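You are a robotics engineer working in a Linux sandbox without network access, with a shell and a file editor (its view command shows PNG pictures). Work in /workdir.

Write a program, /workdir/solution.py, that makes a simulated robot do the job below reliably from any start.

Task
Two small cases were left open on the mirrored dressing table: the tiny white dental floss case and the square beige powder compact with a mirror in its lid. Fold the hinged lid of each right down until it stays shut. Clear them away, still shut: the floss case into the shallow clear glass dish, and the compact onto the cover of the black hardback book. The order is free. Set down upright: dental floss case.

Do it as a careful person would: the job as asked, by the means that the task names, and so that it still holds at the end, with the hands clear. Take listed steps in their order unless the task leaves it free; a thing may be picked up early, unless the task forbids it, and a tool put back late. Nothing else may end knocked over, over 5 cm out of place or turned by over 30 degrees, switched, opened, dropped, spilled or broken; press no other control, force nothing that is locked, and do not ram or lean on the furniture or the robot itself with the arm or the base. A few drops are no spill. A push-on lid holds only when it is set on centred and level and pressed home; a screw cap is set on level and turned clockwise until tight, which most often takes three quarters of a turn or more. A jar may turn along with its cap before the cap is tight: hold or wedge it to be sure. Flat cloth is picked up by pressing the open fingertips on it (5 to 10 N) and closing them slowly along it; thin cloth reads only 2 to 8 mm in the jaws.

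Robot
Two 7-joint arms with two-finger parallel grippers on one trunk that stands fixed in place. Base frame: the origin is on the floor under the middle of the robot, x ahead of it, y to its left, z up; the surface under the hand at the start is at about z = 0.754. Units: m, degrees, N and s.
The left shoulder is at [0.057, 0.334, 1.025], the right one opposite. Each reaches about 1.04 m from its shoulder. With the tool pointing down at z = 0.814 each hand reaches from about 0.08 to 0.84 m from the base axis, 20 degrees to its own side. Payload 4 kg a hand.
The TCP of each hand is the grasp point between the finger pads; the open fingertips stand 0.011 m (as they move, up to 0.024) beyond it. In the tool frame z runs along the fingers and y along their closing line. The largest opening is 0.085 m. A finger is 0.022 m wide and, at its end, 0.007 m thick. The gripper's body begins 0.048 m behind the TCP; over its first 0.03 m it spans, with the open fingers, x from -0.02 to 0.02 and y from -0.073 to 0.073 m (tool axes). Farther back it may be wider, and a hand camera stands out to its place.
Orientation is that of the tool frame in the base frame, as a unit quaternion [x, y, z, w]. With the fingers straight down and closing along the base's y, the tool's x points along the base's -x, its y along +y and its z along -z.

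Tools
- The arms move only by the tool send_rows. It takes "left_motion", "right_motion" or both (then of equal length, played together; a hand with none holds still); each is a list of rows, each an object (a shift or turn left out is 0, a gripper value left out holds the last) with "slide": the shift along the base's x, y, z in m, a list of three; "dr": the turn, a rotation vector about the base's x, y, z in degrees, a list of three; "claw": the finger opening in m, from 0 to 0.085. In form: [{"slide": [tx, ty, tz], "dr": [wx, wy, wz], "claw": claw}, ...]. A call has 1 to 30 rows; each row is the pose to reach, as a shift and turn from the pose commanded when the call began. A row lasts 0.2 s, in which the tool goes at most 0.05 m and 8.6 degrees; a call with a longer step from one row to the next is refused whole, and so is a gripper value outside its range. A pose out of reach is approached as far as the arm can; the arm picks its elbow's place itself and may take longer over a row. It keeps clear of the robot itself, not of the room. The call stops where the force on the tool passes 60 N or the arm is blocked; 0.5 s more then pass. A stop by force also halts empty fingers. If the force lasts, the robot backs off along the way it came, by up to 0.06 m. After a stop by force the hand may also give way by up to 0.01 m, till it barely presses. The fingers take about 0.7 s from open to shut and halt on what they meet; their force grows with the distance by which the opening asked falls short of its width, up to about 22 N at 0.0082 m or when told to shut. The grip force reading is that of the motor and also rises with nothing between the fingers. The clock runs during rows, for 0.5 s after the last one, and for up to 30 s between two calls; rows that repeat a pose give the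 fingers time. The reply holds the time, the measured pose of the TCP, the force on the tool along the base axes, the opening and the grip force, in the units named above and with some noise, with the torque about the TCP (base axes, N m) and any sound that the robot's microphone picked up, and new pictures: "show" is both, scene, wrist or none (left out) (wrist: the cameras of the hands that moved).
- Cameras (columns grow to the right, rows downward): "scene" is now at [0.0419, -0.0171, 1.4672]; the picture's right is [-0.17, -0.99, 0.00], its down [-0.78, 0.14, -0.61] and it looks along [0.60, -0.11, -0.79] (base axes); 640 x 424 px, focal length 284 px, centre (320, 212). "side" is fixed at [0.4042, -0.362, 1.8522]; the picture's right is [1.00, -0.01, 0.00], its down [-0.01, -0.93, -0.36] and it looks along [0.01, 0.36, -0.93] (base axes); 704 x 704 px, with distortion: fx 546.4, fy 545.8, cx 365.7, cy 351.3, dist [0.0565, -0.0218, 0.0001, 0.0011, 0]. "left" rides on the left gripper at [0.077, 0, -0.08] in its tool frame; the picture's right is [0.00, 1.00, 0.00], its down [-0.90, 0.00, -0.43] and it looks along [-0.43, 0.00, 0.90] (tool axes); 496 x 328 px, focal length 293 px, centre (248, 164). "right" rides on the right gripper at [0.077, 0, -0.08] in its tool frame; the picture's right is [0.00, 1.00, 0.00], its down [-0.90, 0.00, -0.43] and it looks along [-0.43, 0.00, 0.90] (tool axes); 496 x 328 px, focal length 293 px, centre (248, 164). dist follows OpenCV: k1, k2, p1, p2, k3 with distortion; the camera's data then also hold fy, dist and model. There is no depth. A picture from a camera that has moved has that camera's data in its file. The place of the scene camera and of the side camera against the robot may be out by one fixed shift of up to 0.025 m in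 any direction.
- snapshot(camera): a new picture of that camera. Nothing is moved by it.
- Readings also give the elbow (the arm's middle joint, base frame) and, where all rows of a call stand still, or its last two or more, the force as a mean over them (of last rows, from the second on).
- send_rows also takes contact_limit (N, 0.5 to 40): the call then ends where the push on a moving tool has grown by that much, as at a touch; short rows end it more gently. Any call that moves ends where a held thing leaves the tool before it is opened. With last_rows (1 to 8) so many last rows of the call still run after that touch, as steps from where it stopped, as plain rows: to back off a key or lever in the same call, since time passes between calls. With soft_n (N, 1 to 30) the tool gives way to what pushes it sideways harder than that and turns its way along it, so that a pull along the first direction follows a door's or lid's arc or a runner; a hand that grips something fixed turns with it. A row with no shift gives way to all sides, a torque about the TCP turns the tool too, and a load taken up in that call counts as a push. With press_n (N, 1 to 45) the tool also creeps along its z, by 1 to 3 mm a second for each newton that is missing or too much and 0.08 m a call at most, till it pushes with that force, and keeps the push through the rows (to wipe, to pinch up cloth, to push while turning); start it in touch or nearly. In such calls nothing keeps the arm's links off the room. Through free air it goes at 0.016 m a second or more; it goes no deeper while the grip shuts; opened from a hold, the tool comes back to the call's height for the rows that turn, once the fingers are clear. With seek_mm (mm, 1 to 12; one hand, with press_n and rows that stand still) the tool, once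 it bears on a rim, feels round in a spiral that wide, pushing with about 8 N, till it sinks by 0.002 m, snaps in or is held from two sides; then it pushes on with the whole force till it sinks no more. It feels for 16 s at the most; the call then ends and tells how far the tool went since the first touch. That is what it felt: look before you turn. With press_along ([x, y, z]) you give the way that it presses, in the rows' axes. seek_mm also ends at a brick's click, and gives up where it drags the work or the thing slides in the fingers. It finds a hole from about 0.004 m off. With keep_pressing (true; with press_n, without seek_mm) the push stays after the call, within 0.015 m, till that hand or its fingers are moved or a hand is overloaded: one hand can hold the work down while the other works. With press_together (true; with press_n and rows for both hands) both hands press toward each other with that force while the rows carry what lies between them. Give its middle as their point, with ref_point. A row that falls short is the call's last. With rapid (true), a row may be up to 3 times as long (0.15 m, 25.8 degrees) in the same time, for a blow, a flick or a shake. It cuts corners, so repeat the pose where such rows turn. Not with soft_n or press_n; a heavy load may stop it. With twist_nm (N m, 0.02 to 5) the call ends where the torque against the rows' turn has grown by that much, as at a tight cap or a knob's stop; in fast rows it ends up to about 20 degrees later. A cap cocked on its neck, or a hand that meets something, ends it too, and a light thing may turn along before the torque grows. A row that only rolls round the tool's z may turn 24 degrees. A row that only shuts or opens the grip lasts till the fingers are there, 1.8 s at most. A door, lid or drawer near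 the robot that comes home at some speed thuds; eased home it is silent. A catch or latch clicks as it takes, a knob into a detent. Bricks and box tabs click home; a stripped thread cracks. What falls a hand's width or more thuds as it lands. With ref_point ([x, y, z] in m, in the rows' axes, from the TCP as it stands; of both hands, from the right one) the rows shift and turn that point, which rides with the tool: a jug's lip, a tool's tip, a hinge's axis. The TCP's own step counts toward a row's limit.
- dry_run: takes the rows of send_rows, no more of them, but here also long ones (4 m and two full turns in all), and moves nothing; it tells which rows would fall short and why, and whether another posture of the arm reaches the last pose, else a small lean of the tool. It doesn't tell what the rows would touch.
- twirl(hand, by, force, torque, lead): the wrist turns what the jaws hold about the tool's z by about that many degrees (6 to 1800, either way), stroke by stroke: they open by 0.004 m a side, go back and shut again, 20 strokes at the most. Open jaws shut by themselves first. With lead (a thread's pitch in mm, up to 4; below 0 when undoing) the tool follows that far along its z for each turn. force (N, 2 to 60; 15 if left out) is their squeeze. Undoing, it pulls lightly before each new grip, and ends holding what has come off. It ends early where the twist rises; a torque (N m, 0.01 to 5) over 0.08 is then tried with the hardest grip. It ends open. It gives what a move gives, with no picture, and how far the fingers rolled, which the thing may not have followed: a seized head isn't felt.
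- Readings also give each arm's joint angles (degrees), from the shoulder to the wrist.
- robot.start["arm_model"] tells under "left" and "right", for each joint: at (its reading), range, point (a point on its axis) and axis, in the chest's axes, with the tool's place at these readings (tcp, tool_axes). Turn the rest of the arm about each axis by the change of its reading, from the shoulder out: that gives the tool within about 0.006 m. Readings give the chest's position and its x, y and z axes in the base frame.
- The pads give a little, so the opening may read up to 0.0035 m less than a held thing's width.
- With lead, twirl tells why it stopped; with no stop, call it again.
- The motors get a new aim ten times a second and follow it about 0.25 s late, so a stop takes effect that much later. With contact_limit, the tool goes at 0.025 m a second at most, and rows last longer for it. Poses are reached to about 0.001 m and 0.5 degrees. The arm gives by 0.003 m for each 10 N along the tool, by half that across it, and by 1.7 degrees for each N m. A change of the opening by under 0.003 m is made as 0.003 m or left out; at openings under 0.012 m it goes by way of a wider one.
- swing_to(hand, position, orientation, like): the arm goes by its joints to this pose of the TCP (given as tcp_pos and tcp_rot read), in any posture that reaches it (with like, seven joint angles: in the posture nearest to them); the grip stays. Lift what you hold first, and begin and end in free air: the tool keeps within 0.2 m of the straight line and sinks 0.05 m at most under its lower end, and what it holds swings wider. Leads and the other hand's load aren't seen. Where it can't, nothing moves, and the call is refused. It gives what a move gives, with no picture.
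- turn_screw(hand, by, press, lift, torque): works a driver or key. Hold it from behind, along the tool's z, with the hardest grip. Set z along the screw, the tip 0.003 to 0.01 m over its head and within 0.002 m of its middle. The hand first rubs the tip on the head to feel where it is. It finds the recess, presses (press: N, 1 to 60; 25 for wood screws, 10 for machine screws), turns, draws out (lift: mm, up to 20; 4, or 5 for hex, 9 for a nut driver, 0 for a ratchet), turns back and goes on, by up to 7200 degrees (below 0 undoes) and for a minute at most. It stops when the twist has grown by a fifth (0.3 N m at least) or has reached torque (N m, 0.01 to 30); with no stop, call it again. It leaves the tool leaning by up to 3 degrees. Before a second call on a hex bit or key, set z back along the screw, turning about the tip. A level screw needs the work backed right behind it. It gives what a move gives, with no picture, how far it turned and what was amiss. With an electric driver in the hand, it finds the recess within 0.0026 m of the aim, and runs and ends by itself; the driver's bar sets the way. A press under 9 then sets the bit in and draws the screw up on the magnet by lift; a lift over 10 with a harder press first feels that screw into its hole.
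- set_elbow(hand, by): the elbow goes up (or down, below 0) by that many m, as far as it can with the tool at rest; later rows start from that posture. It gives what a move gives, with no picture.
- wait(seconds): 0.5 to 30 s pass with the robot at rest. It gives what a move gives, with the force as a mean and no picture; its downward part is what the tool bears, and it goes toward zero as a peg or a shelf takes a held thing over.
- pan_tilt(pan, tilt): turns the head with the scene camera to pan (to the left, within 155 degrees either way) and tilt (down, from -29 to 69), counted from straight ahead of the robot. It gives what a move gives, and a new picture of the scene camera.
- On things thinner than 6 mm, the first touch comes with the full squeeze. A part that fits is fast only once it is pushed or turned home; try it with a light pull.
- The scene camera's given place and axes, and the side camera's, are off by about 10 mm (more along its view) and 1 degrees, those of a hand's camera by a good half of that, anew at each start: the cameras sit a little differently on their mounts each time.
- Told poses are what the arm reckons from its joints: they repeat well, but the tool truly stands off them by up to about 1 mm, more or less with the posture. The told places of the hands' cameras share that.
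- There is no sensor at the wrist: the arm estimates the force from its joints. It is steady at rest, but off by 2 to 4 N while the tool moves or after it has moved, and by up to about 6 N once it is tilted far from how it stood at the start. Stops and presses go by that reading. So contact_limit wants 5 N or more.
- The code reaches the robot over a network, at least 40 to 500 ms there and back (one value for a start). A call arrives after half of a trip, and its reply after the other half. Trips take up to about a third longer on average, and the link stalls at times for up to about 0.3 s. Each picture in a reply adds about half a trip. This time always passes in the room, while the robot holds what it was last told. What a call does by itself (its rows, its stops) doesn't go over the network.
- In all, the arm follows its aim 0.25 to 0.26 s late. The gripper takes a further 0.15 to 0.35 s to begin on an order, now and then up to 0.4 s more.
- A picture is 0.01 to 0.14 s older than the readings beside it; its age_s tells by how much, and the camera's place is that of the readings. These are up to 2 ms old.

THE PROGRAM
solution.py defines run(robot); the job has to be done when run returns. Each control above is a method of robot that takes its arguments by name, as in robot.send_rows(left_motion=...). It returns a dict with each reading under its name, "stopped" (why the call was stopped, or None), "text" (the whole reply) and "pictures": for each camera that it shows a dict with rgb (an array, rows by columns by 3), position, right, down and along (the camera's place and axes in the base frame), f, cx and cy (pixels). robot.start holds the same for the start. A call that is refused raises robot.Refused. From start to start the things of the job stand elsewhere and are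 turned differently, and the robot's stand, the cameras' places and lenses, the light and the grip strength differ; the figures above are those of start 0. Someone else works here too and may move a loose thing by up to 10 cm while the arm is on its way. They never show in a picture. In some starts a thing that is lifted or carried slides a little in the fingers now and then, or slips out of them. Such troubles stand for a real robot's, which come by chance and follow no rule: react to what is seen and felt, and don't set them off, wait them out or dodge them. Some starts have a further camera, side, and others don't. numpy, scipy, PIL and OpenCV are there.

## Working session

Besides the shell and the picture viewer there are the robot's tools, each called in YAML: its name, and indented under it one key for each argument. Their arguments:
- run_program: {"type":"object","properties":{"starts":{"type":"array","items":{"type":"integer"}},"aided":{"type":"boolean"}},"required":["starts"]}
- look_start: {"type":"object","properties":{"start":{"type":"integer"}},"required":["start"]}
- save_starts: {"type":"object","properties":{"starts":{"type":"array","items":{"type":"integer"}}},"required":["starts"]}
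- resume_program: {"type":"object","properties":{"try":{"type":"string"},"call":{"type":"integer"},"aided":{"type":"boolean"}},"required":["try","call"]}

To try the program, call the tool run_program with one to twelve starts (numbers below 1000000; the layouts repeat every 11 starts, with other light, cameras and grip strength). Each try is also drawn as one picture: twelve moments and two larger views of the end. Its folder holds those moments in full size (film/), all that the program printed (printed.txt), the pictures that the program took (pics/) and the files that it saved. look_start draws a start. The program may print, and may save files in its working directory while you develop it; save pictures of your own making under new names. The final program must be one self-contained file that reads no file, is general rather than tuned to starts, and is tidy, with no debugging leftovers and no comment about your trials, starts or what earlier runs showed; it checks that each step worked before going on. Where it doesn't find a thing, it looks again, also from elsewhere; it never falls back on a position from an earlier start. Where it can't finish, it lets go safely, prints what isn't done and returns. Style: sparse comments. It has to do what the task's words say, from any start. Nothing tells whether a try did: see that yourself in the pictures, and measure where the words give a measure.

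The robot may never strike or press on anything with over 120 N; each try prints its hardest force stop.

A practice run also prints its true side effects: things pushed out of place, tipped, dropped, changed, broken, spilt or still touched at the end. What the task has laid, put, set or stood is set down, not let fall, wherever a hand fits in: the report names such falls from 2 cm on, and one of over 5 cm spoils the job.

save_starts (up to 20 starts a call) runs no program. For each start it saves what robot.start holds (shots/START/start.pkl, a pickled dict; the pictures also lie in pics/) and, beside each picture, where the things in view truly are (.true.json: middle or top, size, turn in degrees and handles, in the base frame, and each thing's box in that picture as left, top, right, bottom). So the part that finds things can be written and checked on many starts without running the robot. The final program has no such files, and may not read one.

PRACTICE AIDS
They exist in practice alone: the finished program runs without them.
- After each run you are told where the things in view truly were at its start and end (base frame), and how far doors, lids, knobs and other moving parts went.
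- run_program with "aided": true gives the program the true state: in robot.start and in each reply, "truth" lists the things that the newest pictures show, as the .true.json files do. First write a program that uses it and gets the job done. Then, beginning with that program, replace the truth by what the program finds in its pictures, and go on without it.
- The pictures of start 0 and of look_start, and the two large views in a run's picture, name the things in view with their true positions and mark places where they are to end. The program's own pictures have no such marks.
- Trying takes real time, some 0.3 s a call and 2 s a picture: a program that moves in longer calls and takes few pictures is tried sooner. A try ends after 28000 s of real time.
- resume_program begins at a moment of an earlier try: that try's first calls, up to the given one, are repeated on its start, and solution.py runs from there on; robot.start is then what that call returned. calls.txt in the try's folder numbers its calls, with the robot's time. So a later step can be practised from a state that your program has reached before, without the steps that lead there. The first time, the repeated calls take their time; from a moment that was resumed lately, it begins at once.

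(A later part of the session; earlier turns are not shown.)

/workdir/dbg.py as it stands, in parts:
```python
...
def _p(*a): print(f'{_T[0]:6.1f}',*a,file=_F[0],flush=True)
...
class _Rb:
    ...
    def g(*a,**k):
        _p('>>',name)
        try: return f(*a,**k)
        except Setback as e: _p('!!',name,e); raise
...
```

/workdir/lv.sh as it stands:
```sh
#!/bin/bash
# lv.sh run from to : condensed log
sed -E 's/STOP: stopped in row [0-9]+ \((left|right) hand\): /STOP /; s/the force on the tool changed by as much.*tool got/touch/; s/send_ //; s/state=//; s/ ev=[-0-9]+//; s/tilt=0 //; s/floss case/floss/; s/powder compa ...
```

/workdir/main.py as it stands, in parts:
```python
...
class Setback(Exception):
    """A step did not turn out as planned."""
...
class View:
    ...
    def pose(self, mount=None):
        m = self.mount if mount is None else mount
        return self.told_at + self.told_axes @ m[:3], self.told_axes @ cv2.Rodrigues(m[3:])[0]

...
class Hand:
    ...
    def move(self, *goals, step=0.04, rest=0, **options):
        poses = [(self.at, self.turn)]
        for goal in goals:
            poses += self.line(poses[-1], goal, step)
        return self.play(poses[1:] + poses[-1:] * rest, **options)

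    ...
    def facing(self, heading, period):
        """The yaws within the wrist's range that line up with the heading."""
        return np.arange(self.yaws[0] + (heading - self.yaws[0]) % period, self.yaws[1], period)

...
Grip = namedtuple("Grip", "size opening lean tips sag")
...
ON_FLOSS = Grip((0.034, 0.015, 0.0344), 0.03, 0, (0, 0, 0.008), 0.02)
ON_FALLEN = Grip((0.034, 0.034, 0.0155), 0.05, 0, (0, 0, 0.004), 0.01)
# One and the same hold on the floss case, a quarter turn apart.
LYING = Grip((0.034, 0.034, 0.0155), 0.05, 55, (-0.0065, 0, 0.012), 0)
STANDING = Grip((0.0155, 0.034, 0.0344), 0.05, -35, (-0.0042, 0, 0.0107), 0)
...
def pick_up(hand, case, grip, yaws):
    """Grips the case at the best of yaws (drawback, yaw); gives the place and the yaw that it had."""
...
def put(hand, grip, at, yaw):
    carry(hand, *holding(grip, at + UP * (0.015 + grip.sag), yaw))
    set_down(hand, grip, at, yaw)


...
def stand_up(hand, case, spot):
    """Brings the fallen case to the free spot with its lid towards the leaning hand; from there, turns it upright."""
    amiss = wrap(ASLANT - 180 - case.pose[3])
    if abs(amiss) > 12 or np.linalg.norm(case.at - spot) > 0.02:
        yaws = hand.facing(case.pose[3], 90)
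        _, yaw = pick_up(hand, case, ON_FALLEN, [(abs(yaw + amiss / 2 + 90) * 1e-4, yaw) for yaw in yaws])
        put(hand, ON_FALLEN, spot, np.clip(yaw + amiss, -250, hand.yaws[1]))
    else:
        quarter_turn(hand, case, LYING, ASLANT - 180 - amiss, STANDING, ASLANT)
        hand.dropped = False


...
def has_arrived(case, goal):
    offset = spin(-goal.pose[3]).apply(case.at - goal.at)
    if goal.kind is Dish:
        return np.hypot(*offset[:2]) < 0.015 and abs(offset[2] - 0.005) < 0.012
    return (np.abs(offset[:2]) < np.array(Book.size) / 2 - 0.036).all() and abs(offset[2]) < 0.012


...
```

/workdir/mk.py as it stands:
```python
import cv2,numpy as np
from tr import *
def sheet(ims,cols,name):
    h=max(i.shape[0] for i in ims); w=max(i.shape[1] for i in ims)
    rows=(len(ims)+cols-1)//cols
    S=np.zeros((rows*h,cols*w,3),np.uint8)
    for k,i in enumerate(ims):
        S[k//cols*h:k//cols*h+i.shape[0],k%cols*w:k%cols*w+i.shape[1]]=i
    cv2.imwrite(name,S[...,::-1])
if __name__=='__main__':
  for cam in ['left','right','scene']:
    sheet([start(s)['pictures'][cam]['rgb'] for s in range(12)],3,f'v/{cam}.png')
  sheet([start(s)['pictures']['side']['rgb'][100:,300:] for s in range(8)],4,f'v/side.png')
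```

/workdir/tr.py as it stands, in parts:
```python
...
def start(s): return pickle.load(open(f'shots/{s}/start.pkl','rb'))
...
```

run_program:
  starts: [1302,1307,1301]
  aided: true

```text
start 1302: the program ran to its end; ended at 453 s after 184 calls; force stops 0; side effects: none; picture: runs/026_start1302/film.png
truly, at the start (base frame, m): floss case lid middle [0.451, -0.22, 0.781], turned to 100.7 degrees (shut 0.0, open 115.0); powder compact lid middle [0.501, 0.339, 0.845], turned to 100.0 degrees (shut 0.0, open 125.0); dental floss case middle [0.468, -0.224, 0.767], turned 77.0 degrees; crystal dish middle [0.524, -0.379, 0.816], turned 40.0 degrees; powder compact middle [0.467, 0.364, 0.805], turned 144.0 degrees; black hardback book middle [0.736, 0.39, 0.878], turned 180.0 degrees; bottle cap middle [0.585, 0.33, 0.932], turned -150.0 degrees; splash mask bottle middle [0.585, 0.33, 0.867], turned -150.0 degrees; torn-off sachet strip middle [0.557, -0.064, 0.754], its own corners [[0.604, -0.043, 0.754], [0.499, -0.061, 0.754], [0.497, -0.085, 0.754], [0.62, -0.063, 0.754]], 100% lying open; jar lid middle [0.616, 0.368, 0.829], turned -90.0 degrees; jar lid middle [0.599, 0.161, 0.774], turned -90.0 degrees; gold beaded ring middle [0.69, 0.162, 0.837], turned 180.0 degrees; small glass jar middle [0.616, 0.368, 0.816], turned -90.0 degrees; black jar middle [0.599, 0.161, 0.766], turned -90.0 degrees; torn mask sachet middle [0.52, 0.055, 0.758], its own corners [[0.59, -0.01, 0.757], [0.594, 0.115, 0.757], [0.453, 0.119, 0.76], [0.447, -0.005, 0.759]], 100% lying open; used backing paper middle [0.544, 0.051, 0.763], its own corners [[0.481, 0.093, 0.764], [0.495, 0.095, 0.764], [0.533, -0.001, 0.765], [0.518, -0.003,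 0.761]], 58% lying open
truly, at the end (base frame, m): floss case lid middle [0.522, -0.377, 0.834], turned to -0.0 degrees (shut 0.0, open 115.0); powder compact lid middle [0.501, 0.339, 0.845], turned to 100.0 degrees (shut 0.0, open 125.0); dental floss case middle [0.522, -0.377, 0.818], turned 150.0 degrees; crystal dish middle [0.524, -0.379, 0.816], turned 40.0 degrees; powder compact middle [0.467, 0.364, 0.805], turned 144.0 degrees; black hardback book middle [0.736, 0.39, 0.878], turned 180.0 degrees; bottle cap middle [0.585, 0.33, 0.932], turned -150.0 degrees; splash mask bottle middle [0.585, 0.33, 0.867], turned -150.0 degrees; jar lid middle [0.616, 0.368, 0.829], turned -90.0 degrees; small glass jar middle [0.616, 0.368, 0.816], turned -90.0 degrees; book cover middle [0.738, 0.39, 0.886], turned to -0.0 degrees (shut 0.0, open 175.0); torn-off sachet strip middle [0.557, -0.064, 0.754], its own corners [[0.604, -0.043, 0.754], [0.499, -0.061, 0.754], [0.497, -0.085, 0.754], [0.62, -0.063, 0.754]], 100% lying open; jar lid middle [0.599, 0.161, 0.774], turned -90.0 degrees; jar lid middle [0.565, 0.59, 0.839], turned -90.0 degrees; gold bead bracelet middle [0.709, 0.223, 0.839], turned -140.0 degrees; gold beaded ring middle [0.69, 0.162, 0.837], turned 180.0 degrees
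truly, parts that move: floss case lid turns from 0 (shut) to 115 (open) degrees: 100.7 at the start, -0 to 100.7 on the way, -0 at the end; powder compact lid turns from 0 (shut) to 125 (open) degrees: 100 at the start, 100 to 100 on the way, 100 at the end; book cover turns from 0 (shut) to 175 (open) degrees: -0 at the start, -0 to -0 on the way, -0 at the end; dressing table top right drawer slides from 0 (shut) to 273 (open) mm: 0 at the start, 0 to 0 on the way, 0 at the end; dressing table wide drawer slides from 0 (shut) to 257 (open) mm: 0 at the start, 0 to 0 on the way, 0 at the end; dressing table second right drawer slides from 0 (shut) to 273 (open) mm: 0 at the start, 0 to 0 on the way, 0 at the end
The floss case is shut and in its place.
Not done with the powder compact: skipped.

start 1307: the program ran to its end; ended at 604 s after 251 calls; force stops 0; side effects: none; picture: runs/026_start1307/film.png
truly, at the start (base frame, m): floss case lid middle [0.477, -0.286, 0.781], turned to 100.7 degrees (shut 0.0, open 115.0); powder compact lid middle [0.48, 0.22, 0.845], turned to 100.0 degrees (shut 0.0, open 125.0); dental floss case middle [0.494, -0.285, 0.767], turned 94.0 degrees; crystal dish middle [0.496, -0.521, 0.816], turned 1.0 degrees; powder compact middle [0.465, 0.26, 0.805], turned 111.0 degrees; black hardback book middle [0.736, 0.339, 0.878], turned 180.0 degrees; bottle cap middle [0.585, 0.28, 0.932], turned -150.0 degrees; torn-off sachet strip middle [0.557, -0.114, 0.754], its own corners [[0.604, -0.094, 0.754], [0.499, -0.112, 0.754], [0.497, -0.135, 0.754], [0.62, -0.113, 0.754]], 100% lying open; splash mask bottle middle [0.585, 0.28, 0.867], turned -150.0 degrees; wooden incense holder middle [0.662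, -0.247, 0.763], turned -177.0 degrees; flower stopper middle [0.691, 0.016, 0.851], turned -128.0 degrees; used backing paper middle [0.544, 0.001, 0.763], its own corners [[0.481, 0.043, 0.764], [0.495, 0.045, 0.764], [0.533, -0.051, 0.765], [0.518, -0.053, 0.761]], 58% lying open; jar lid middle [0.599, 0.11, 0.774], turned -90.0 degrees; torn mask sachet middle [0.52, 0.005, 0.758], its own corners [[0.59, -0.06, 0.757], [0.594, 0.065, 0.757], [0.453, 0.069, 0.76], [0.447, -0.055, 0.759]], 100% lying open; gold beaded ring middle [0.69, 0.112, 0.837], turned 180.0 degrees; jar lid middle [0.616, 0.318, 0.829], turned -90.0 degrees
truly, at the end (base frame, m): floss case lid middle [0.495, -0.521, 0.834], turned to -0.0 degrees (shut 0.0, open 115.0); powder compact lid middle [0.48, 0.22, 0.845], turned to 100.0 degrees (shut 0.0, open 125.0); dental floss case middle [0.495, -0.521, 0.818], turned 150.0 degrees; crystal dish middle [0.496, -0.521, 0.816], turned 1.0 degrees; powder compact middle [0.465, 0.26, 0.805], turned 111.0 degrees; black hardback book middle [0.736, 0.339, 0.878], turned 180.0 degrees; bottle cap middle [0.585, 0.28, 0.932], turned -150.0 degrees; splash mask bottle middle [0.585, 0.28, 0.867], turned -150.0 degrees; jar lid middle [0.616, 0.318, 0.829], turned -90.0 degrees; small glass jar middle [0.616, 0.318, 0.816], turned -90.0 degrees; jar lid middle [0.565, 0.54, 0.839], turned -90.0 degrees; bamboo stirrer middle [0.441, 0.56, 0.803], turned 3.0 degrees; torn-off sachet strip middle [0.557, -0.114, 0.754], its own corners [[0.604, -0.094, 0.754], [0.499, -0.112, 0.754], [0.497, -0.135, 0.754], [0.62, -0.113, 0.754]], 100% lying open; book cover middle [0.738, 0.339, 0.886], turned to -0.0 degrees (shut 0.0, open 175.0); clay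 mask jar middle [0.565, 0.54, 0.821], turned -90.0 degrees; green hardback book middle [0.736, 0.353, 0.852], turned -180.0 degrees
truly, parts that move: floss case lid turns from 0 (shut) to 115 (open) degrees: 100.7 at the start, -0.1 to 100.7 on the way, -0 at the end; powder compact lid turns from 0 (shut) to 125 (open) degrees: 100 at the start, 100 to 100 on the way, 100 at the end; book cover turns from 0 (shut) to 175 (open) degrees: -0 at the start, -0 to -0 on the way, -0 at the end; dressing table top right drawer slides from 0 (shut) to 273 (open) mm: 0 at the start, 0 to 0 on the way, 0 at the end; dressing table wide drawer slides from 0 (shut) to 257 (open) mm: 0 at the start, 0 to 0 on the way, 0 at the end; dressing table second right drawer slides from 0 (shut) to 273 (open) mm: 0 at the start, 0 to 0 on the way, 0 at the end
The floss case is shut and in its place.
Not done with the powder compact: skipped.

start 1301: the program ran to its end; ended at 561 s after 207 calls; force stops 0; side effects: none; picture: runs/026_start1301/film.png
truly, at the start (base frame, m): floss case lid middle [0.559, -0.046, 0.781], turned to 100.7 degrees (shut 0.0, open 115.0); powder compact lid middle [0.536, 0.416, 0.845], turned to 100.0 degrees (shut 0.0, open 125.0); dental floss case middle [0.566, -0.061, 0.767], turned 25.0 degrees; crystal dish middle [0.663, -0.348, 0.816], turned -5.0 degrees; powder compact middle [0.508, 0.448, 0.805], turned 131.0 degrees; black hardback book middle [0.786, 0.44, 0.878], turned 180.0 degrees; bottle cap middle [0.635, 0.38, 0.932], turned -150.0 degrees; splash mask bottle middle [0.635, 0.38, 0.867], turned -150.0 degrees; jar lid middle [0.666, 0.418, 0.829], turned -90.0 degrees; small glass jar middle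 [0.666, 0.418, 0.816], turned -90.0 degrees; book cover middle [0.788, 0.44, 0.886], turned to -0.0 degrees (shut 0.0, open 175.0); jar lid middle [0.649, 0.211, 0.774], turned -90.0 degrees; gold bead bracelet middle [0.759, 0.273, 0.839], turned -140.0 degrees; gold beaded ring middle [0.74, 0.212, 0.837], turned 180.0 degrees; black jar middle [0.649, 0.211, 0.766], turned -90.0 degrees; green hardback book middle [0.786, 0.454, 0.852], turned -180.0 degrees
truly, at the end (base frame, m): floss case lid middle [0.664, -0.347, 0.834], turned to -0.0 degrees (shut 0.0, open 115.0); powder compact lid middle [0.536, 0.416, 0.845], turned to 100.0 degrees (shut 0.0, open 125.0); dental floss case middle [0.664, -0.347, 0.818], turned 150.0 degrees; crystal dish middle [0.663, -0.348, 0.816], turned -5.0 degrees; powder compact middle [0.508, 0.448, 0.805], turned 131.0 degrees; black hardback book middle [0.786, 0.44, 0.878], turned 180.0 degrees; bottle cap middle [0.635, 0.38, 0.932], turned -150.0 degrees; splash mask bottle middle [0.635, 0.38, 0.867], turned -150.0 degrees; jar lid middle [0.666, 0.418, 0.829], turned -90.0 degrees; small glass jar middle [0.666, 0.418, 0.816], turned -90.0 degrees; jar lid middle [0.649, 0.211, 0.774], turned -90.0 degrees; black jar middle [0.649, 0.211, 0.766], turned -90.0 degrees; small picture frame middle [0.683, -0.473, 0.856], turned -121.0 degrees; gold beaded ring middle [0.74, 0.212, 0.837], turned 180.0 degrees; torn mask sachet middle [0.57, 0.105, 0.758], its own corners [[0.64, 0.04, 0.757], [0.644, 0.165, 0.757], [0.503, 0.169, 0.76], [0.497, 0.045, 0.759]], 100% lying open; gold bead bracelet middle [0.759, 0.273, 0.839], turned -140.0 degrees
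truly, parts that move: floss case lid turns from 0 (shut) to 115 (open) degrees: 100.7 at the start, -0.1 to 101.1 on the way, -0 at the end; powder compact lid turns from 0 (shut) to 125 (open) degrees: 100 at the start, 100 to 100 on the way, 100 at the end; book cover turns from 0 (shut) to 175 (open) degrees: -0 at the start, -0 to -0 on the way, -0 at the end; dressing table top right drawer slides from 0 (shut) to 273 (open) mm: 0 at the start, 0 to 0 on the way, 0 at the end; dressing table wide drawer slides from 0 (shut) to 257 (open) mm: 0 at the start, 0 to 0 on the way, 0 at the end; dressing table second right drawer slides from 0 (shut) to 273 (open) mm: 0 at the start, 0 to 0 on the way, 0 at the end
The floss case is shut and in its place.
Not done with the powder compact: skipped.
```

```bash
cd /workdir && cat > ev2.sh <<'E'
#!/bin/bash
for d in runs/$1*; do echo "== ${d#runs/}: $(tail -1 $d/log.txt | awk '{print $1}') s"; ./lv.sh ${d#runs/} | grep '!! \(pick\|set_\|carry\|quarter\|fold\|make\|press\)\|FIND floss.*tilt\|FIND floss.*None\|OFFSET\|>> quarter\|make_room\|REFUSED\|Error' | sed -E 's/FIND floss \[[0-9, ]*\]/F/; s/ z=\[.*\]//' | cut -c1-130 | head -${2:-20}; done
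E
chmod +x ev2.sh; ./ev2.sh 026
```

```text
== 026_start1301: 561.2 s
 114.2 >> quarter_turn
 168.7 F -1 [0.5639, -0.0593, 0.7564] h=125.5 sc=0.44 | true [0.568, -0.063, 0.761] h=126 tilt=90 lid=0.0
 168.7 OFFSET 180
 208.8 F -1 [0.562, -0.059, 0.755] h=-89.9 sc=0.53 | true [0.563, -0.057, 0.761] h=-90 tilt=90 lid=0.0
 208.8 OFFSET 180
 245.0 F -1 [0.5645, -0.0604, 0.7522] h=-54.3 sc=0.48 | true [0.563, -0.058, 0.761] h=-55 tilt=90 lid=0.0
 245.0 OFFSET 180
 245.0 >> quarter_turn
 298.7 F 0 [0.5647, -0.0602, 0.7526] h=124.3 sc=0.56 | true [0.565, -0.061, 0.774] h=125 tilt=180 lid=-0.0
 298.7 >> quarter_turn
 354.1 F -1 [0.5644, -0.0599, 0.7531] h=-54.5 sc=0.53 | true [0.563, -0.058, 0.761] h=-55 tilt=90 lid=3.1
 394.8 F -1 [0.5628, -0.0595, 0.7538] h=89.8 sc=0.57 | true [0.564, -0.064, 0.761] h=90 tilt=90 lid=0.0
 435.1 F -1 [0.5632, -0.0604, 0.7524] h=125.2 sc=0.52 | true [0.566, -0.064, 0.761] h=125 tilt=90 lid=0.0
 435.1 >> quarter_turn
== 026_start1302: 453.0 s
 133.6 >> quarter_turn
 181.8 F -1 [0.4657, -0.2225, 0.7506] h=125.2 sc=0.50 | true [0.469, -0.225, 0.761] h=125 tilt=90 lid=0.1
 181.8 OFFSET 270
 216.3 F -1 [0.4665, -0.2219, 0.7523] h=-144.4 sc=0.48 | true [0.47, -0.221, 0.761] h=-145 tilt=90 lid=0.0
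 216.3 OFFSET 270
 216.3 >> quarter_turn
 261.8 F 0 [0.4651, -0.2217, 0.7517] h=-54.9 sc=0.48 | true [0.463, -0.224, 0.771] h=-55 tilt=90 lid=-0.0
 261.8 >> quarter_turn
 310.7 F -1 [0.4647, -0.2208, 0.7517] h=-144.3 sc=0.52 | true [0.468, -0.219, 0.761] h=-145 tilt=90 lid=0.0
 345.5 F -1 [0.466, -0.2235, 0.75] h=125.2 sc=0.52 | true [0.469, -0.227, 0.761] h=125 tilt=90 lid=0.0
 345.5 >> quarter_turn
== 026_start1307: 603.9 s
 141.1 >> quarter_turn
 189.2 F -1 [0.494, -0.2861, 0.751] h=124.6 sc=0.56 | true [0.496, -0.288, 0.761] h=125 tilt=90 lid=0.0
 189.2 OFFSET 180
 228.2 F -1 [0.4934, -0.2863, 0.7513] h=-54.8 sc=0.56 | true [0.492, -0.283, 0.761] h=-55 tilt=90 lid=0.0
 228.2 OFFSET 180
 228.2 >> quarter_turn
 237.5 !! press_down it is no longer where it was
 237.5 !! pick_up it is no longer where it was
 237.5 !! quarter_turn it is no longer where it was
 247.5 F -1 [0.501, -0.3454, 0.752] h=-32.7 sc=0.46 | true [0.498, -0.343, 0.761] h=-32 tilt=90 lid=0.0
 254.2 F -1 [0.501, -0.3449, 0.7519] h=-32.4 sc=0.46 | true [0.498, -0.343, 0.761] h=-32 tilt=90 lid=0.0
 254.2 OFFSET 180
 254.2 !! pick_up there is no room for the hand
 261.0 F -1 [0.5011, -0.3448, 0.7521] h=-32.0 sc=0.46 | true [0.498, -0.343, 0.761] h=-32 tilt=90 lid=0.0
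 261.0 OFFSET 180
 261.0 !! pick_up there is no room for the hand
 267.6 F -1 [0.501, -0.3449, 0.7516] h=-32.7 sc=0.46 | true [0.498, -0.343, 0.761] h=-32 tilt=90 lid=0.0
 267.6 >> make_room
 287.4 F -1 [0.4918, -0.2911, 0.7522] h=-12.3 sc=0.55 | true [0.489, -0.29, 0.761] h=-13 tilt=90 lid=0.0
 294.0 F -1 [0.492, -0.2914, 0.7528] h=-12.7 sc=0.57 | true [0.489, -0.29, 0.761] h=-13 tilt=90 lid=0.0
```

```bash
cd /workdir && cp main.py main_v5.py && cat > hack_drop.py <<'E'


# dev: let the floss case fall on the way to the dish, at given distances before it
_S=dict(on=False)
_dl=deliver
def deliver(hand,case,*a):
    _S.setdefault('todo',DROPS[int(abs(hand.robot.start['right_tcp_pos'][0])*1e4)%len(DROPS)][:])
    _S['on']=case.kind is Floss and bool(_S['todo'])
    try: return _dl(hand,case,*a)
    finally: _S['on']=False
_mm=Hand.must_move
def _must(s,*goals,**o):
    if _S['on'] and s.load is not None and len(goals)>4:
        d=_S['todo'].pop(0); _S['on']=False
        k=max([i for i,g in enumerate(goals) if np.linalg.norm(g[0][:2]-goals[-1][0][:2])>=d]+[0])
        _mm(s,*goals[:k+1],step=0.025); s.load=None; s.dropped=True
        s.move(*goals[k:k+2],claw=0.03,rest=3); _p('OFFSET drop',d); raise Setback('forced drop')
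    return _mm(s,*goals,**o)
Hand.must_move=_must
_ca=clear_away
def clear_away(hand,kind,*a):
    return _ca(hand,kind,*a) if kind is Floss else 'skipped'
E
(cat main.py dbg.py hack_drop.py; echo "DROPS=[[0.06,0.0,0.025],[0.02,0.08,0.0],[0.035,0.01,0.05]]") > solution.py; python -c "import solution"
```

```text
(no output)
```

run_program:
  starts: [1303,1309,1310]
  aided: true

```text
start 1303: the program ran to its end; ended at 842 s after 340 calls; force stops 0; side effects: floss case tipped; picture: runs/027_start1303/film.png
truly, at the start (base frame, m): floss case lid middle [0.51, -0.162, 0.781], turned to 100.7 degrees (shut 0.0, open 115.0); powder compact lid middle [0.568, 0.306, 0.845], turned to 100.0 degrees (shut 0.0, open 125.0); dental floss case middle [0.507, -0.145, 0.767], turned -168.0 degrees; crystal dish middle [0.524, -0.432, 0.816], turned -52.0 degrees; powder compact middle [0.53, 0.325, 0.805], turned 153.0 degrees; black hardback book middle [0.787, 0.389, 0.878], turned 180.0 degrees; bottle cap middle [0.636, 0.33, 0.932], turned -150.0 degrees; splash mask bottle middle [0.636, 0.33, 0.867], turned -150.0 degrees; torn-off sachet strip middle [0.607, -0.064, 0.754], its own corners [[0.654, -0.044, 0.754], [0.549, -0.062, 0.754], [0.547, -0.085, 0.754], [0.67, -0.063, 0.754]], 100% lying open; jar lid middle [0.666, 0.368, 0.829], turned -90.0 degrees; small glass jar middle [0.666, 0.368, 0.816], turned -90.0 degrees; jar lid middle [0.649, 0.16, 0.774], turned -90.0 degrees; wooden incense holder middle [0.712, -0.197, 0.763], turned -177.0 degrees; gold beaded ring middle [0.74, 0.162, 0.837], turned 180.0 degrees; black jar middle [0.649, 0.16, 0.766], turned -90.0 degrees; gold bead bracelet middle [0.759, 0.223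, 0.839], turned -140.0 degrees
truly, at the end (base frame, m): floss case lid middle [0.529, -0.456, 0.812], turned to 0.0 degrees (shut 0.0, open 115.0); powder compact lid middle [0.568, 0.306, 0.845], turned to 100.0 degrees (shut 0.0, open 125.0); dental floss case middle [0.529, -0.441, 0.812], turned 178.0 degrees; crystal dish middle [0.526, -0.444, 0.816], turned -52.0 degrees; powder compact middle [0.53, 0.325, 0.805], turned 153.0 degrees; black hardback book middle [0.787, 0.389, 0.878], turned 180.0 degrees; bottle cap middle [0.636, 0.33, 0.932], turned -150.0 degrees; splash mask bottle middle [0.636, 0.33, 0.867], turned -150.0 degrees; jar lid middle [0.666, 0.368, 0.829], turned -90.0 degrees; small glass jar middle [0.666, 0.368, 0.816], turned -90.0 degrees; torn-off sachet strip middle [0.607, -0.064, 0.754], its own corners [[0.654, -0.044, 0.754], [0.549, -0.062, 0.754], [0.547, -0.085, 0.754], [0.67, -0.063, 0.754]], 100% lying open; bamboo stirrer middle [0.491, 0.61, 0.803], turned 3.0 degrees; jar lid middle [0.615, 0.59, 0.839], turned -90.0 degrees; jar lid middle [0.649, 0.16, 0.774], turned -90.0 degrees; book cover middle [0.788, 0.389, 0.886], turned to -0.0 degrees (shut 0.0, open 175.0); black jar middle [0.649, 0.16, 0.766], turned -90.0 degrees
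truly, parts that move: floss case lid turns from 0 (shut) to 115 (open) degrees: 100.7 at the start, -0.1 to 100.8 on the way, 0 at the end; powder compact lid turns from 0 (shut) to 125 (open) degrees: 100 at the start, 100 to 100 on the way, 100 at the end; book cover turns from 0 (shut) to 175 (open) degrees: -0 at the start, -0 to -0 on the way, -0 at the end; dressing table wide drawer slides from 0 (shut) to 257 (open) mm: 0 at the start, 0 to 0 on the way, 0 at the end; dressing table top right drawer slides from 0 (shut) to 273 (open) mm: 0 at the start, 0 to 0 on the way, 0 at the end; dressing table second right drawer slides from 0 (shut) to 273 (open) mm: 0 at the start, 0 to 0 on the way, 0 at the end
Not done with the floss case: there is no room for the hand.
Not done with the powder compact: skipped.

start 1309: the program ran to its end; ended at 596 s after 272 calls; force stops 0; side effects: floss case tipped; floss case was dropped, not set down; picture: runs/027_start1309/film.png
truly, at the start (base frame, m): floss case lid middle [0.475, -0.16, 0.781], turned to 100.7 degrees (shut 0.0, open 115.0); powder compact lid middle [0.495, 0.336, 0.845], turned to 100.0 degrees (shut 0.0, open 125.0); dental floss case middle [0.491, -0.154, 0.767], turned 109.0 degrees; crystal dish middle [0.57, -0.428, 0.816], turned 104.0 degrees; powder compact middle [0.456, 0.354, 0.805], turned 155.0 degrees; black hardback book middle [0.736, 0.339, 0.878], turned 180.0 degrees; bottle cap middle [0.585, 0.28, 0.932], turned -150.0 degrees; torn-off sachet strip middle [0.557, -0.114, 0.754], its own corners [[0.604, -0.094, 0.754], [0.499, -0.112, 0.754], [0.497, -0.135, 0.754], [0.62, -0.113, 0.754]], 100% lying open; torn mask sachet middle [0.52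, 0.005, 0.758], its own corners [[0.59, -0.06, 0.757], [0.594, 0.065, 0.757], [0.453, 0.069, 0.76], [0.447, -0.055, 0.759]], 100% lying open; used backing paper middle [0.544, 0.001, 0.763], its own corners [[0.481, 0.043, 0.764], [0.495, 0.045, 0.764], [0.533, -0.051, 0.765], [0.518, -0.053, 0.761]], 58% lying open; splash mask bottle middle [0.585, 0.28, 0.867], turned -150.0 degrees; flower stopper middle [0.691, 0.016, 0.851], turned -128.0 degrees; jar lid middle [0.616, 0.318, 0.829], turned -90.0 degrees; jar lid middle [0.599, 0.11, 0.774], turned -90.0 degrees; perfume bottle middle [0.694, 0.017, 0.795], turned -128.0 degrees; small glass jar middle [0.616, 0.318, 0.816], turned -90.0 degrees
truly, at the end (base frame, m): floss case lid middle [0.565, -0.433, 0.813], turned to 0.2 degrees (shut 0.0, open 115.0); powder compact lid middle [0.495, 0.336, 0.845], turned to 100.0 degrees (shut 0.0, open 125.0); dental floss case middle [0.565, -0.417, 0.812], turned 0.0 degrees; crystal dish middle [0.563, -0.423, 0.816], turned 124.0 degrees; powder compact middle [0.456, 0.354, 0.805], turned 155.0 degrees; black hardback book middle [0.736, 0.339, 0.878], turned 180.0 degrees; bottle cap middle [0.585, 0.28, 0.932], turned -150.0 degrees; splash mask bottle middle [0.585, 0.28, 0.867], turned -150.0 degrees; jar lid middle [0.616, 0.318, 0.829], turned -90.0 degrees; small glass jar middle [0.616, 0.318, 0.816], turned -90.0 degrees; jar lid middle [0.565, 0.54, 0.839], turned -90.0 degrees; bamboo stirrer middle [0.441, 0.56, 0.803], turned 3.0 degrees; torn-off sachet strip middle [0.557, -0.114, 0.754], its own corners [[0.604, -0.094, 0.754], [0.499, -0.112, 0.754], [0.497, -0.135, 0.754], [0.62, -0.113, 0.754]], 100% lying open; clay mask jar middle [0.565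, 0.54, 0.821], turned -90.0 degrees; book cover middle [0.738, 0.339, 0.886], turned to -0.0 degrees (shut 0.0, open 175.0); green hardback book middle [0.736, 0.353, 0.852], turned -180.0 degrees
truly, parts that move: floss case lid turns from 0 (shut) to 115 (open) degrees: 100.7 at the start, -0 to 100.8 on the way, 0.2 at the end; powder compact lid turns from 0 (shut) to 125 (open) degrees: 100 at the start, 100 to 100 on the way, 100 at the end; book cover turns from 0 (shut) to 175 (open) degrees: -0 at the start, -0 to -0 on the way, -0 at the end; dressing table top right drawer slides from 0 (shut) to 273 (open) mm: 0 at the start, 0 to 0 on the way, 0 at the end; dressing table wide drawer slides from 0 (shut) to 257 (open) mm: 0 at the start, 0 to 0 on the way, 0 at the end; dressing table second right drawer slides from 0 (shut) to 273 (open) mm: 0 at the start, 0 to 0 on the way, 0 at the end
Not done with the floss case: there is no room for the hand.
Not done with the powder compact: skipped.

start 1310: the program ran to its end; ended at 773 s after 336 calls; force stops 0; side effects: floss case tipped; picture: runs/027_start1310/film.png
truly, at the start (base frame, m): floss case lid middle [0.534, -0.187, 0.781], turned to 100.7 degrees (shut 0.0, open 115.0); powder compact lid middle [0.593, 0.368, 0.845], turned to 100.0 degrees (shut 0.0, open 125.0); dental floss case middle [0.534, -0.17, 0.767], turned -178.0 degrees; crystal dish middle [0.509, -0.394, 0.816], turned 160.0 degrees; powder compact middle [0.55, 0.37, 0.805], turned 177.0 degrees; black hardback book middle [0.786, 0.39, 0.878], turned 180.0 degrees; bottle cap middle [0.635, 0.33, 0.932], turned -150.0 degrees; splash mask bottle middle [0.635, 0.33, 0.867], turned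 -150.0 degrees; jar lid middle [0.666, 0.368, 0.829], turned -90.0 degrees; small glass jar middle [0.666, 0.368, 0.816], turned -90.0 degrees; torn-off sachet strip middle [0.607, -0.064, 0.754], its own corners [[0.654, -0.043, 0.754], [0.549, -0.061, 0.754], [0.547, -0.085, 0.754], [0.67, -0.063, 0.754]], 100% lying open; jar lid middle [0.649, 0.161, 0.774], turned -90.0 degrees; torn mask sachet middle [0.57, 0.055, 0.758], its own corners [[0.64, -0.01, 0.757], [0.644, 0.115, 0.757], [0.503, 0.119, 0.76], [0.497, -0.005, 0.759]], 100% lying open; black jar middle [0.649, 0.161, 0.766], turned -90.0 degrees; gold beaded ring middle [0.74, 0.162, 0.837], turned 180.0 degrees; used backing paper middle [0.594, 0.051, 0.763], its own corners [[0.531, 0.093, 0.764], [0.545, 0.095, 0.764], [0.583, -0.001, 0.765], [0.568, -0.003, 0.761]], 58% lying open
truly, at the end (base frame, m): floss case lid middle [0.52, -0.397, 0.812], turned to -0.0 degrees (shut 0.0, open 115.0); powder compact lid middle [0.593, 0.368, 0.845], turned to 100.0 degrees (shut 0.0, open 125.0); dental floss case middle [0.518, -0.382, 0.812], turned -172.0 degrees; crystal dish middle [0.516, -0.387, 0.816], turned 162.0 degrees; powder compact middle [0.55, 0.37, 0.805], turned 177.0 degrees; black hardback book middle [0.786, 0.39, 0.878], turned 180.0 degrees; bottle cap middle [0.635, 0.33, 0.932], turned -150.0 degrees; splash mask bottle middle [0.635, 0.33, 0.867], turned -150.0 degrees; jar lid middle [0.666, 0.368, 0.829], turned -90.0 degrees; small glass jar middle [0.666, 0.368, 0.816], turned -90.0 degrees; torn-off sachet strip middle [0.607, -0.064, 0.754], its own corners [[0.654, -0.043, 0.754], [0.549, -0.061, 0.754], [0.547, -0.085, 0.754], [0.67, -0.063, 0.754]], 100% lying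 open; jar lid middle [0.615, 0.59, 0.839], turned -90.0 degrees; bamboo stirrer middle [0.49, 0.61, 0.803], turned 3.0 degrees; jar lid middle [0.649, 0.161, 0.774], turned -90.0 degrees; book cover middle [0.788, 0.39, 0.886], turned to -0.0 degrees (shut 0.0, open 175.0); black jar middle [0.649, 0.161, 0.766], turned -90.0 degrees
truly, parts that move: floss case lid turns from 0 (shut) to 115 (open) degrees: 100.7 at the start, -0 to 101.2 on the way, -0 at the end; powder compact lid turns from 0 (shut) to 125 (open) degrees: 100 at the start, 100 to 100 on the way, 100 at the end; book cover turns from 0 (shut) to 175 (open) degrees: -0 at the start, -0 to -0 on the way, -0 at the end; dressing table wide drawer slides from 0 (shut) to 257 (open) mm: 0 at the start, 0 to 0 on the way, 0 at the end; dressing table top right drawer slides from 0 (shut) to 273 (open) mm: 0 at the start, 0 to 0 on the way, 0 at the end; dressing table second right drawer slides from 0 (shut) to 273 (open) mm: 0 at the start, 0 to 0 on the way, 0 at the end
Not done with the floss case: there is no room for the hand.
Not done with the powder compact: skipped.
```

```bash
cd /workdir && ./ev2.sh 027 18
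```

```text
== 027_start1303: 842.2 s
 133.0 OFFSET drop 0.02
 133.0 !! carry forced drop
 140.8 F 0 [0.5324, -0.4364, 0.8024] h=-86.2 sc=0.44 | true [0.528, -0.435, 0.822] h=-63 tilt=90 lid=-0.0
 148.3 F 0 [0.532, -0.4361, 0.8026] h=93.3 sc=0.43 | true [0.528, -0.435, 0.822] h=-63 tilt=90 lid=-0.0
 195.6 F 0 [0.5087, -0.1458, 0.7541] h=124.6 sc=0.42 | true [0.505, -0.147, 0.771] h=-57 tilt=90 lid=0.4
 195.6 >> quarter_turn
 248.3 F -1 [0.5094, -0.1468, 0.7534] h=-145.6 sc=0.55 | true [0.511, -0.144, 0.761] h=-145 tilt=90 lid=0.0
 285.4 F -1 [0.509, -0.1456, 0.7527] h=124.8 sc=0.51 | true [0.51, -0.148, 0.761] h=125 tilt=90 lid=0.0
 285.4 >> quarter_turn
 362.7 OFFSET drop 0.08
 362.7 !! carry forced drop
 420.6 >> quarter_turn
 474.4 F -1 [0.5087, -0.1466, 0.7537] h=124.3 sc=0.48 | true [0.51, -0.149, 0.761] h=125 tilt=90 lid=0.0
 474.4 >> quarter_turn
 550.1 OFFSET drop 0.0
 550.1 !! carry forced drop
 557.1 F -1 [0.5254, -0.4341, 0.8018] h=-91.1 sc=0.52 | true [0.525, -0.429, 0.812] h=89 tilt=90 lid=-0.0
 564.6 F -1 [0.5253, -0.4342, 0.8038] h=-91.4 sc=0.52 | true [0.525, -0.429, 0.812] h=89 tilt=90 lid=-0.0
== 027_start1309: 596.1 s
 127.4 OFFSET drop 0.02
 127.4 !! carry forced drop
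 134.2 F -1 [0.5677, -0.4291, 0.8038] h=-107.2 sc=0.53 | true [0.57, -0.426, 0.812] h=-109 tilt=90 lid=0.2
 141.2 F -1 [0.5679, -0.4289, 0.804] h=-108.5 sc=0.57 | true [0.57, -0.426, 0.812] h=-109 tilt=90 lid=0.2
 155.4 !! pick_up something is in the way
 162.1 F -1 [0.5664, -0.4293, 0.8038] h=-106.8 sc=0.57 | true [0.568, -0.426, 0.812] h=-108 tilt=90 lid=1.7
 178.0 !! pick_up something is in the way
 184.8 F -1 [0.5652, -0.4299, 0.8032] h=-105.2 sc=0.59 | true [0.567, -0.426, 0.812] h=-106 tilt=90 lid=2.7
 184.8 >> make_room
 184.8 !! make_room there is no room for the hand
 192.5 F -1 [0.5649, -0.4299, 0.8034] h=-105.5 sc=0.56 | true [0.567, -0.426, 0.812] h=-106 tilt=90 lid=2.7
 206.8 !! pick_up something is in the way
 214.3 F -1 [0.5639, -0.4306, 0.8032] h=-103.9 sc=0.58 | true [0.565, -0.427, 0.812] h=-105 tilt=90 lid=4.0
 214.3 >> make_room
 214.3 !! make_room there is no room for the hand
 222.2 F -1 [0.5636, -0.4306, 0.8029] h=-104.0 sc=0.55 | true [0.565, -0.427, 0.812] h=-105 tilt=90 lid=4.0
 236.5 !! pick_up something is in the way
 243.4 F -1 [0.5619, -0.4301, 0.8032] h=-102.5 sc=0.57 | true [0.564, -0.427, 0.812] h=-103 tilt=90 lid=4.7
== 027_start1310: 772.5 s
  51.1 !! fold_floss it is no longer where it was
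 138.8 OFFSET drop 0.035
 138.8 !! carry forced drop
 145.2 F None | true [0.67, -0.119, 0.767] h=-25 lid=-0.0
 208.9 >> quarter_turn
 259.4 F -1 [0.5316, -0.1687, 0.7504] h=125.1 sc=0.53 | true [0.535, -0.172, 0.761] h=125 tilt=90 lid=0.0
 259.4 >> quarter_turn
 330.7 OFFSET drop 0.01
 330.7 !! carry forced drop
 337.2 F -1 [0.5095, -0.3927, 0.7987] h=-83.8 sc=0.54 | true [0.51, -0.389, 0.812] h=96 tilt=90 lid=-0.0
 344.1 F -1 [0.5098, -0.3927, 0.8] h=-83.8 sc=0.52 | true [0.51, -0.389, 0.812] h=96 tilt=90 lid=-0.0
 359.1 !! pick_up something is in the way
 365.9 F -1 [0.5095, -0.3919, 0.7997] h=-84.1 sc=0.53 | true [0.51, -0.388, 0.812] h=96 tilt=90 lid=-0.0
 380.3 !! pick_up something is in the way
 387.2 F -1 [0.5098, -0.3914, 0.7983] h=-83.8 sc=0.49 | true [0.51, -0.387, 0.812] h=96 tilt=90 lid=-0.0
 387.2 >> make_room
 387.2 !! make_room there is no room for the hand
 394.4 F -1 [0.5097, -0.3909, 0.8003] h=-83.7 sc=0.54 | true [0.51, -0.387, 0.812] h=96 tilt=90 lid=-0.0
```

```bash
cd /workdir && cp main.py solution.py && ./lv.sh 027_start1309 141 156 | cut -c1-150; ./lv.sh 027_start1310 350 360 | cut -c1-150; ./lv.sh 027_start1303 570 582 | cut -c1-150; cat lg.py | head -30; grep -n "CHECK floss" runs/027_start1309/log.txt | sed -n 7,9p | cut -c1-60
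```

```text
 141.2   #52 r 7 at [0.5555, -0.4277, 0.9609] F [0.2, 0.4, -0.8] w 0.0852 j [73, 29, 83, 161]
 141.2 FIND floss [27, 28, 29] -1 [0.5679, -0.4289, 0.804] h=-108.5 sc=0.57 | true [0.57, -0.426, 0.812] h=-109 tilt=90 z=[0.805, 0.82] lid=0.2
 141.2 >> stand_up
 141.2 >> pick_up
 141.2 >> press_down
 144.5   #53 r 5 at [0.5671, -0.4294, 0.8575] F [-0.5, -0.4, -1.0] w 0.0 j [87, 34, 60, 146]
 144.5 CHECK floss 30 True -1 [0.5689, -0.4296, 0.804] h=-110.2 sc=0.57 shift [1.0, -0.6, 0.0, -1.7] | true [0.57, -0.426, 0.812] h=-109 tilt=90 z=[0.
 147.8   #54 r 16 at [0.5672, -0.4295, 0.8441] F [0.3, -0.9, -0.6] w 0.0 j [87, 35, 59, 145] STOP touch
 149.4   #55 r 8 at [0.5677, -0.4292, 0.844] F [0.0, -0.8, -0.7] w 0.0 j [87, 35, 59, 145] STOP touch
 150.2   #56 r 1 at [0.568, -0.4292, 0.8685] F [-1.7, -0.4, -1.0] w 0.0 j [86, 34, 62, 146]
 151.9   #57 r 5 at [0.5678, -0.4294, 0.8621] F [-0.9, 0.4, -0.4] w 0.0501 j [86, 34, 62, 146]
 154.1   #58 r 7 at [0.5681, -0.4281, 0.8391] F [-0.4, -0.2, -1.1] w 0.0495 j [87, 35, 58, 145] STOP touch
 155.4   #59 r 2 at [0.5683, -0.4293, 0.8383] F [-0.8, -0.6, -1.2] w 0.0495 j [87, 35, 58, 145] STOP touch
 155.4 !! pick_up something is in the way
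 155.4 !! stand_up something is in the way
 351.6   #139 r 16 at [0.5094, -0.3928, 0.8438] F [-0.5, 0.6, 0.7] w 0.0 j [101, 27, 49, 80] STOP touch
 353.1   #140 r 10 at [0.5095, -0.3928, 0.8438] F [-0.5, 0.2, 0.4] w 0.0 j [101, 27, 49, 80] STOP touch
 353.9   #141 r 1 at [0.5088, -0.3934, 0.8687] F [0.1, 0.8, -0.7] w 0.0 j [99, 25, 53, 82]
 355.6   #142 r 5 at [0.5095, -0.3926, 0.8613] F [-0.5, 0.5, -0.3] w 0.0496 j [100, 26, 52, 81]
 357.9   #143 r 7 at [0.5097, -0.3926, 0.8396] F [-0.8, 0.9, -1.3] w 0.0492 j [101, 27, 48, 80] STOP touch
 359.1   #144 r 2 at [0.5099, -0.3928, 0.839] F [-0.8, 1.4, -1.3] w 0.0492 j [101, 27, 48, 80] STOP touch
 359.1 !! pick_up something is in the way
 359.1 !! stand_up something is in the way
 571.8   #215 r 16 at [0.5253, -0.4346, 0.8436] F [-0.7, -2.0, 1.4] w 0.0 j [96, 45, 60, 154] STOP touch
 573.4   #216 r 8 at [0.5254, -0.4347, 0.8436] F [-1.0, -1.7, 1.3] w 0.0 j [96, 45, 60, 154] STOP touch
 574.4   #217 r 1 at [0.5253, -0.435, 0.8687] F [-0.5, -1.2, -1.1] w 0.0 j [94, 43, 62, 155]
 576.1   #218 r 5 at [0.5248, -0.4342, 0.8613] F [0.5, -1.4, -0.7] w 0.0499 j [94, 43, 62, 155]
 578.3   #219 r 7 at [0.5252, -0.4339, 0.8393] F [0.0, -0.5, 0.3] w 0.0496 j [96, 45, 60, 154] STOP touch
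 579.6   #220 r 2 at [0.5257, -0.4341, 0.8381] F [-0.7, -0.6, -0.9] w 0.0493 j [96, 45, 59, 154] STOP touch
 579.6 !! pick_up something is in the way
 579.6 !! stand_up something is in the way
 581.1   #221 r 3 at [0.5252, -0.4345, 0.9307] F [-0.4, -1.3, -0.8] w 0.0499 j [89, 38, 71, 160]
import pickle,numpy as np,cv2,sys,glob
from main import *
from mk import sheet
def L(d): return pickle.load(open(glob.glob(f'runs/{d}')[0]+'/log.pkl','rb'))
def V(e): return View(e['pic'],e['mount'],e['screens'])
def crop(v,at,half=48,sc=5,thing=None,label=''):
    uv=v.project(np.array(at)); o=np.clip(np.round(uv).astype(int)-half,-190,600)
    pad=cv2.copyMakeBorder(v.rgb,200,500,200,500,0)
    im=cv2.resize(pad[o[1]+200:o[1]+200+2*half,o[0]+200:o[0]+200+2*half],None,fx=sc,fy=sc,interpolation=cv2.INTER_CUBIC)
    if thing:
        S=thing.kind.shape(thing.state); T=spin(thing.pose[3]); seen=S.seen_from(T.inv().apply(v.pose()[0]-thing.at))
        for q in v.project(thing.point(S.points[seen])):
            cv2.circle(im,tuple(np.round(((q-o+.5)*sc-.5)*8).astype(int)),8,(255,0,0),-1,cv2.LINE_AA,3)
    cv2.putText(im,label,(2,14),0,.5,(255,255,0),1)
    return im
if __name__=='__main__':
    d=sys.argv[1]; E=L(d); ims=[]
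    for i in [int(a) for a in sys.argv[2].split(',')]:
        if len(sys.argv)>3: ims.append(crop(V(E[i]),np.array(E[i]['truth'][sys.argv[3]]['centre'])+UP*.005,int(sys.argv[4]),240/int(sys.argv[4]),label=str(i)))
        else:
            im=E[i]['pic']['rgb'].copy(); cv2.putText(im,str(i),(2,14),0,.5,(255,255,0),1); ims.append(im)
    sheet(ims,min(4,len(ims)),'v/a.png')
78: 144.5 CHECK floss case 30 True state=-1 [0.5689, -0.4296
96: 167.4 CHECK floss case 34 True state=-1 [0.5679, -0.4301
120: 196.0 CHECK floss case 41 True state=-1 [0.5664, -0.430
```

```bash
cd /workdir && python - <<'E'
s=open('main.py').read()
def rep(a,b):
    global s
    assert s.count(a)==1,(s.count(a),a)
    s=s.replace(a,b)
rep("""ON_FALLEN = Grip((0.034, 0.034, 0.0155), 0.05, 0, (0, 0, 0.004), 0.01)
""","""ON_FALLEN = Grip((0.034, 0.034, 0.0155), 0.05, 0, (0, 0, 0.004), 0.01)
IN_DISH = Grip((0.034, 0.034, 0.0155), 0.0405, 0, (0, 0, 0.007), 0.01)
""")
rep("""        yaws = hand.facing(case.pose[3], 90)
        _, yaw = pick_up(hand, case, ON_FALLEN, [(abs(yaw + amiss / 2 + 90) * 1e-4, yaw) for yaw in yaws])
        put(hand, ON_FALLEN, spot,""","""        grip = IN_DISH if Dish in hand.around and has_arrived(case, hand.around[Dish]) else ON_FALLEN
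        _, yaw = pick_up(hand, case, grip, [(abs(yaw + amiss / 2 + 90) * 1e-4, yaw) for yaw in hand.facing(case.pose[3], 90)])
        put(hand, grip, spot,""")
open('main.py','w').write(s)
E
(cat main.py dbg.py hack_drop.py; echo "DROPS=[[0.01,0.028],[0.02,0.045],[0.028,0.0]]") > solution.py; python -c "import solution"
```

```text
(no output)
```

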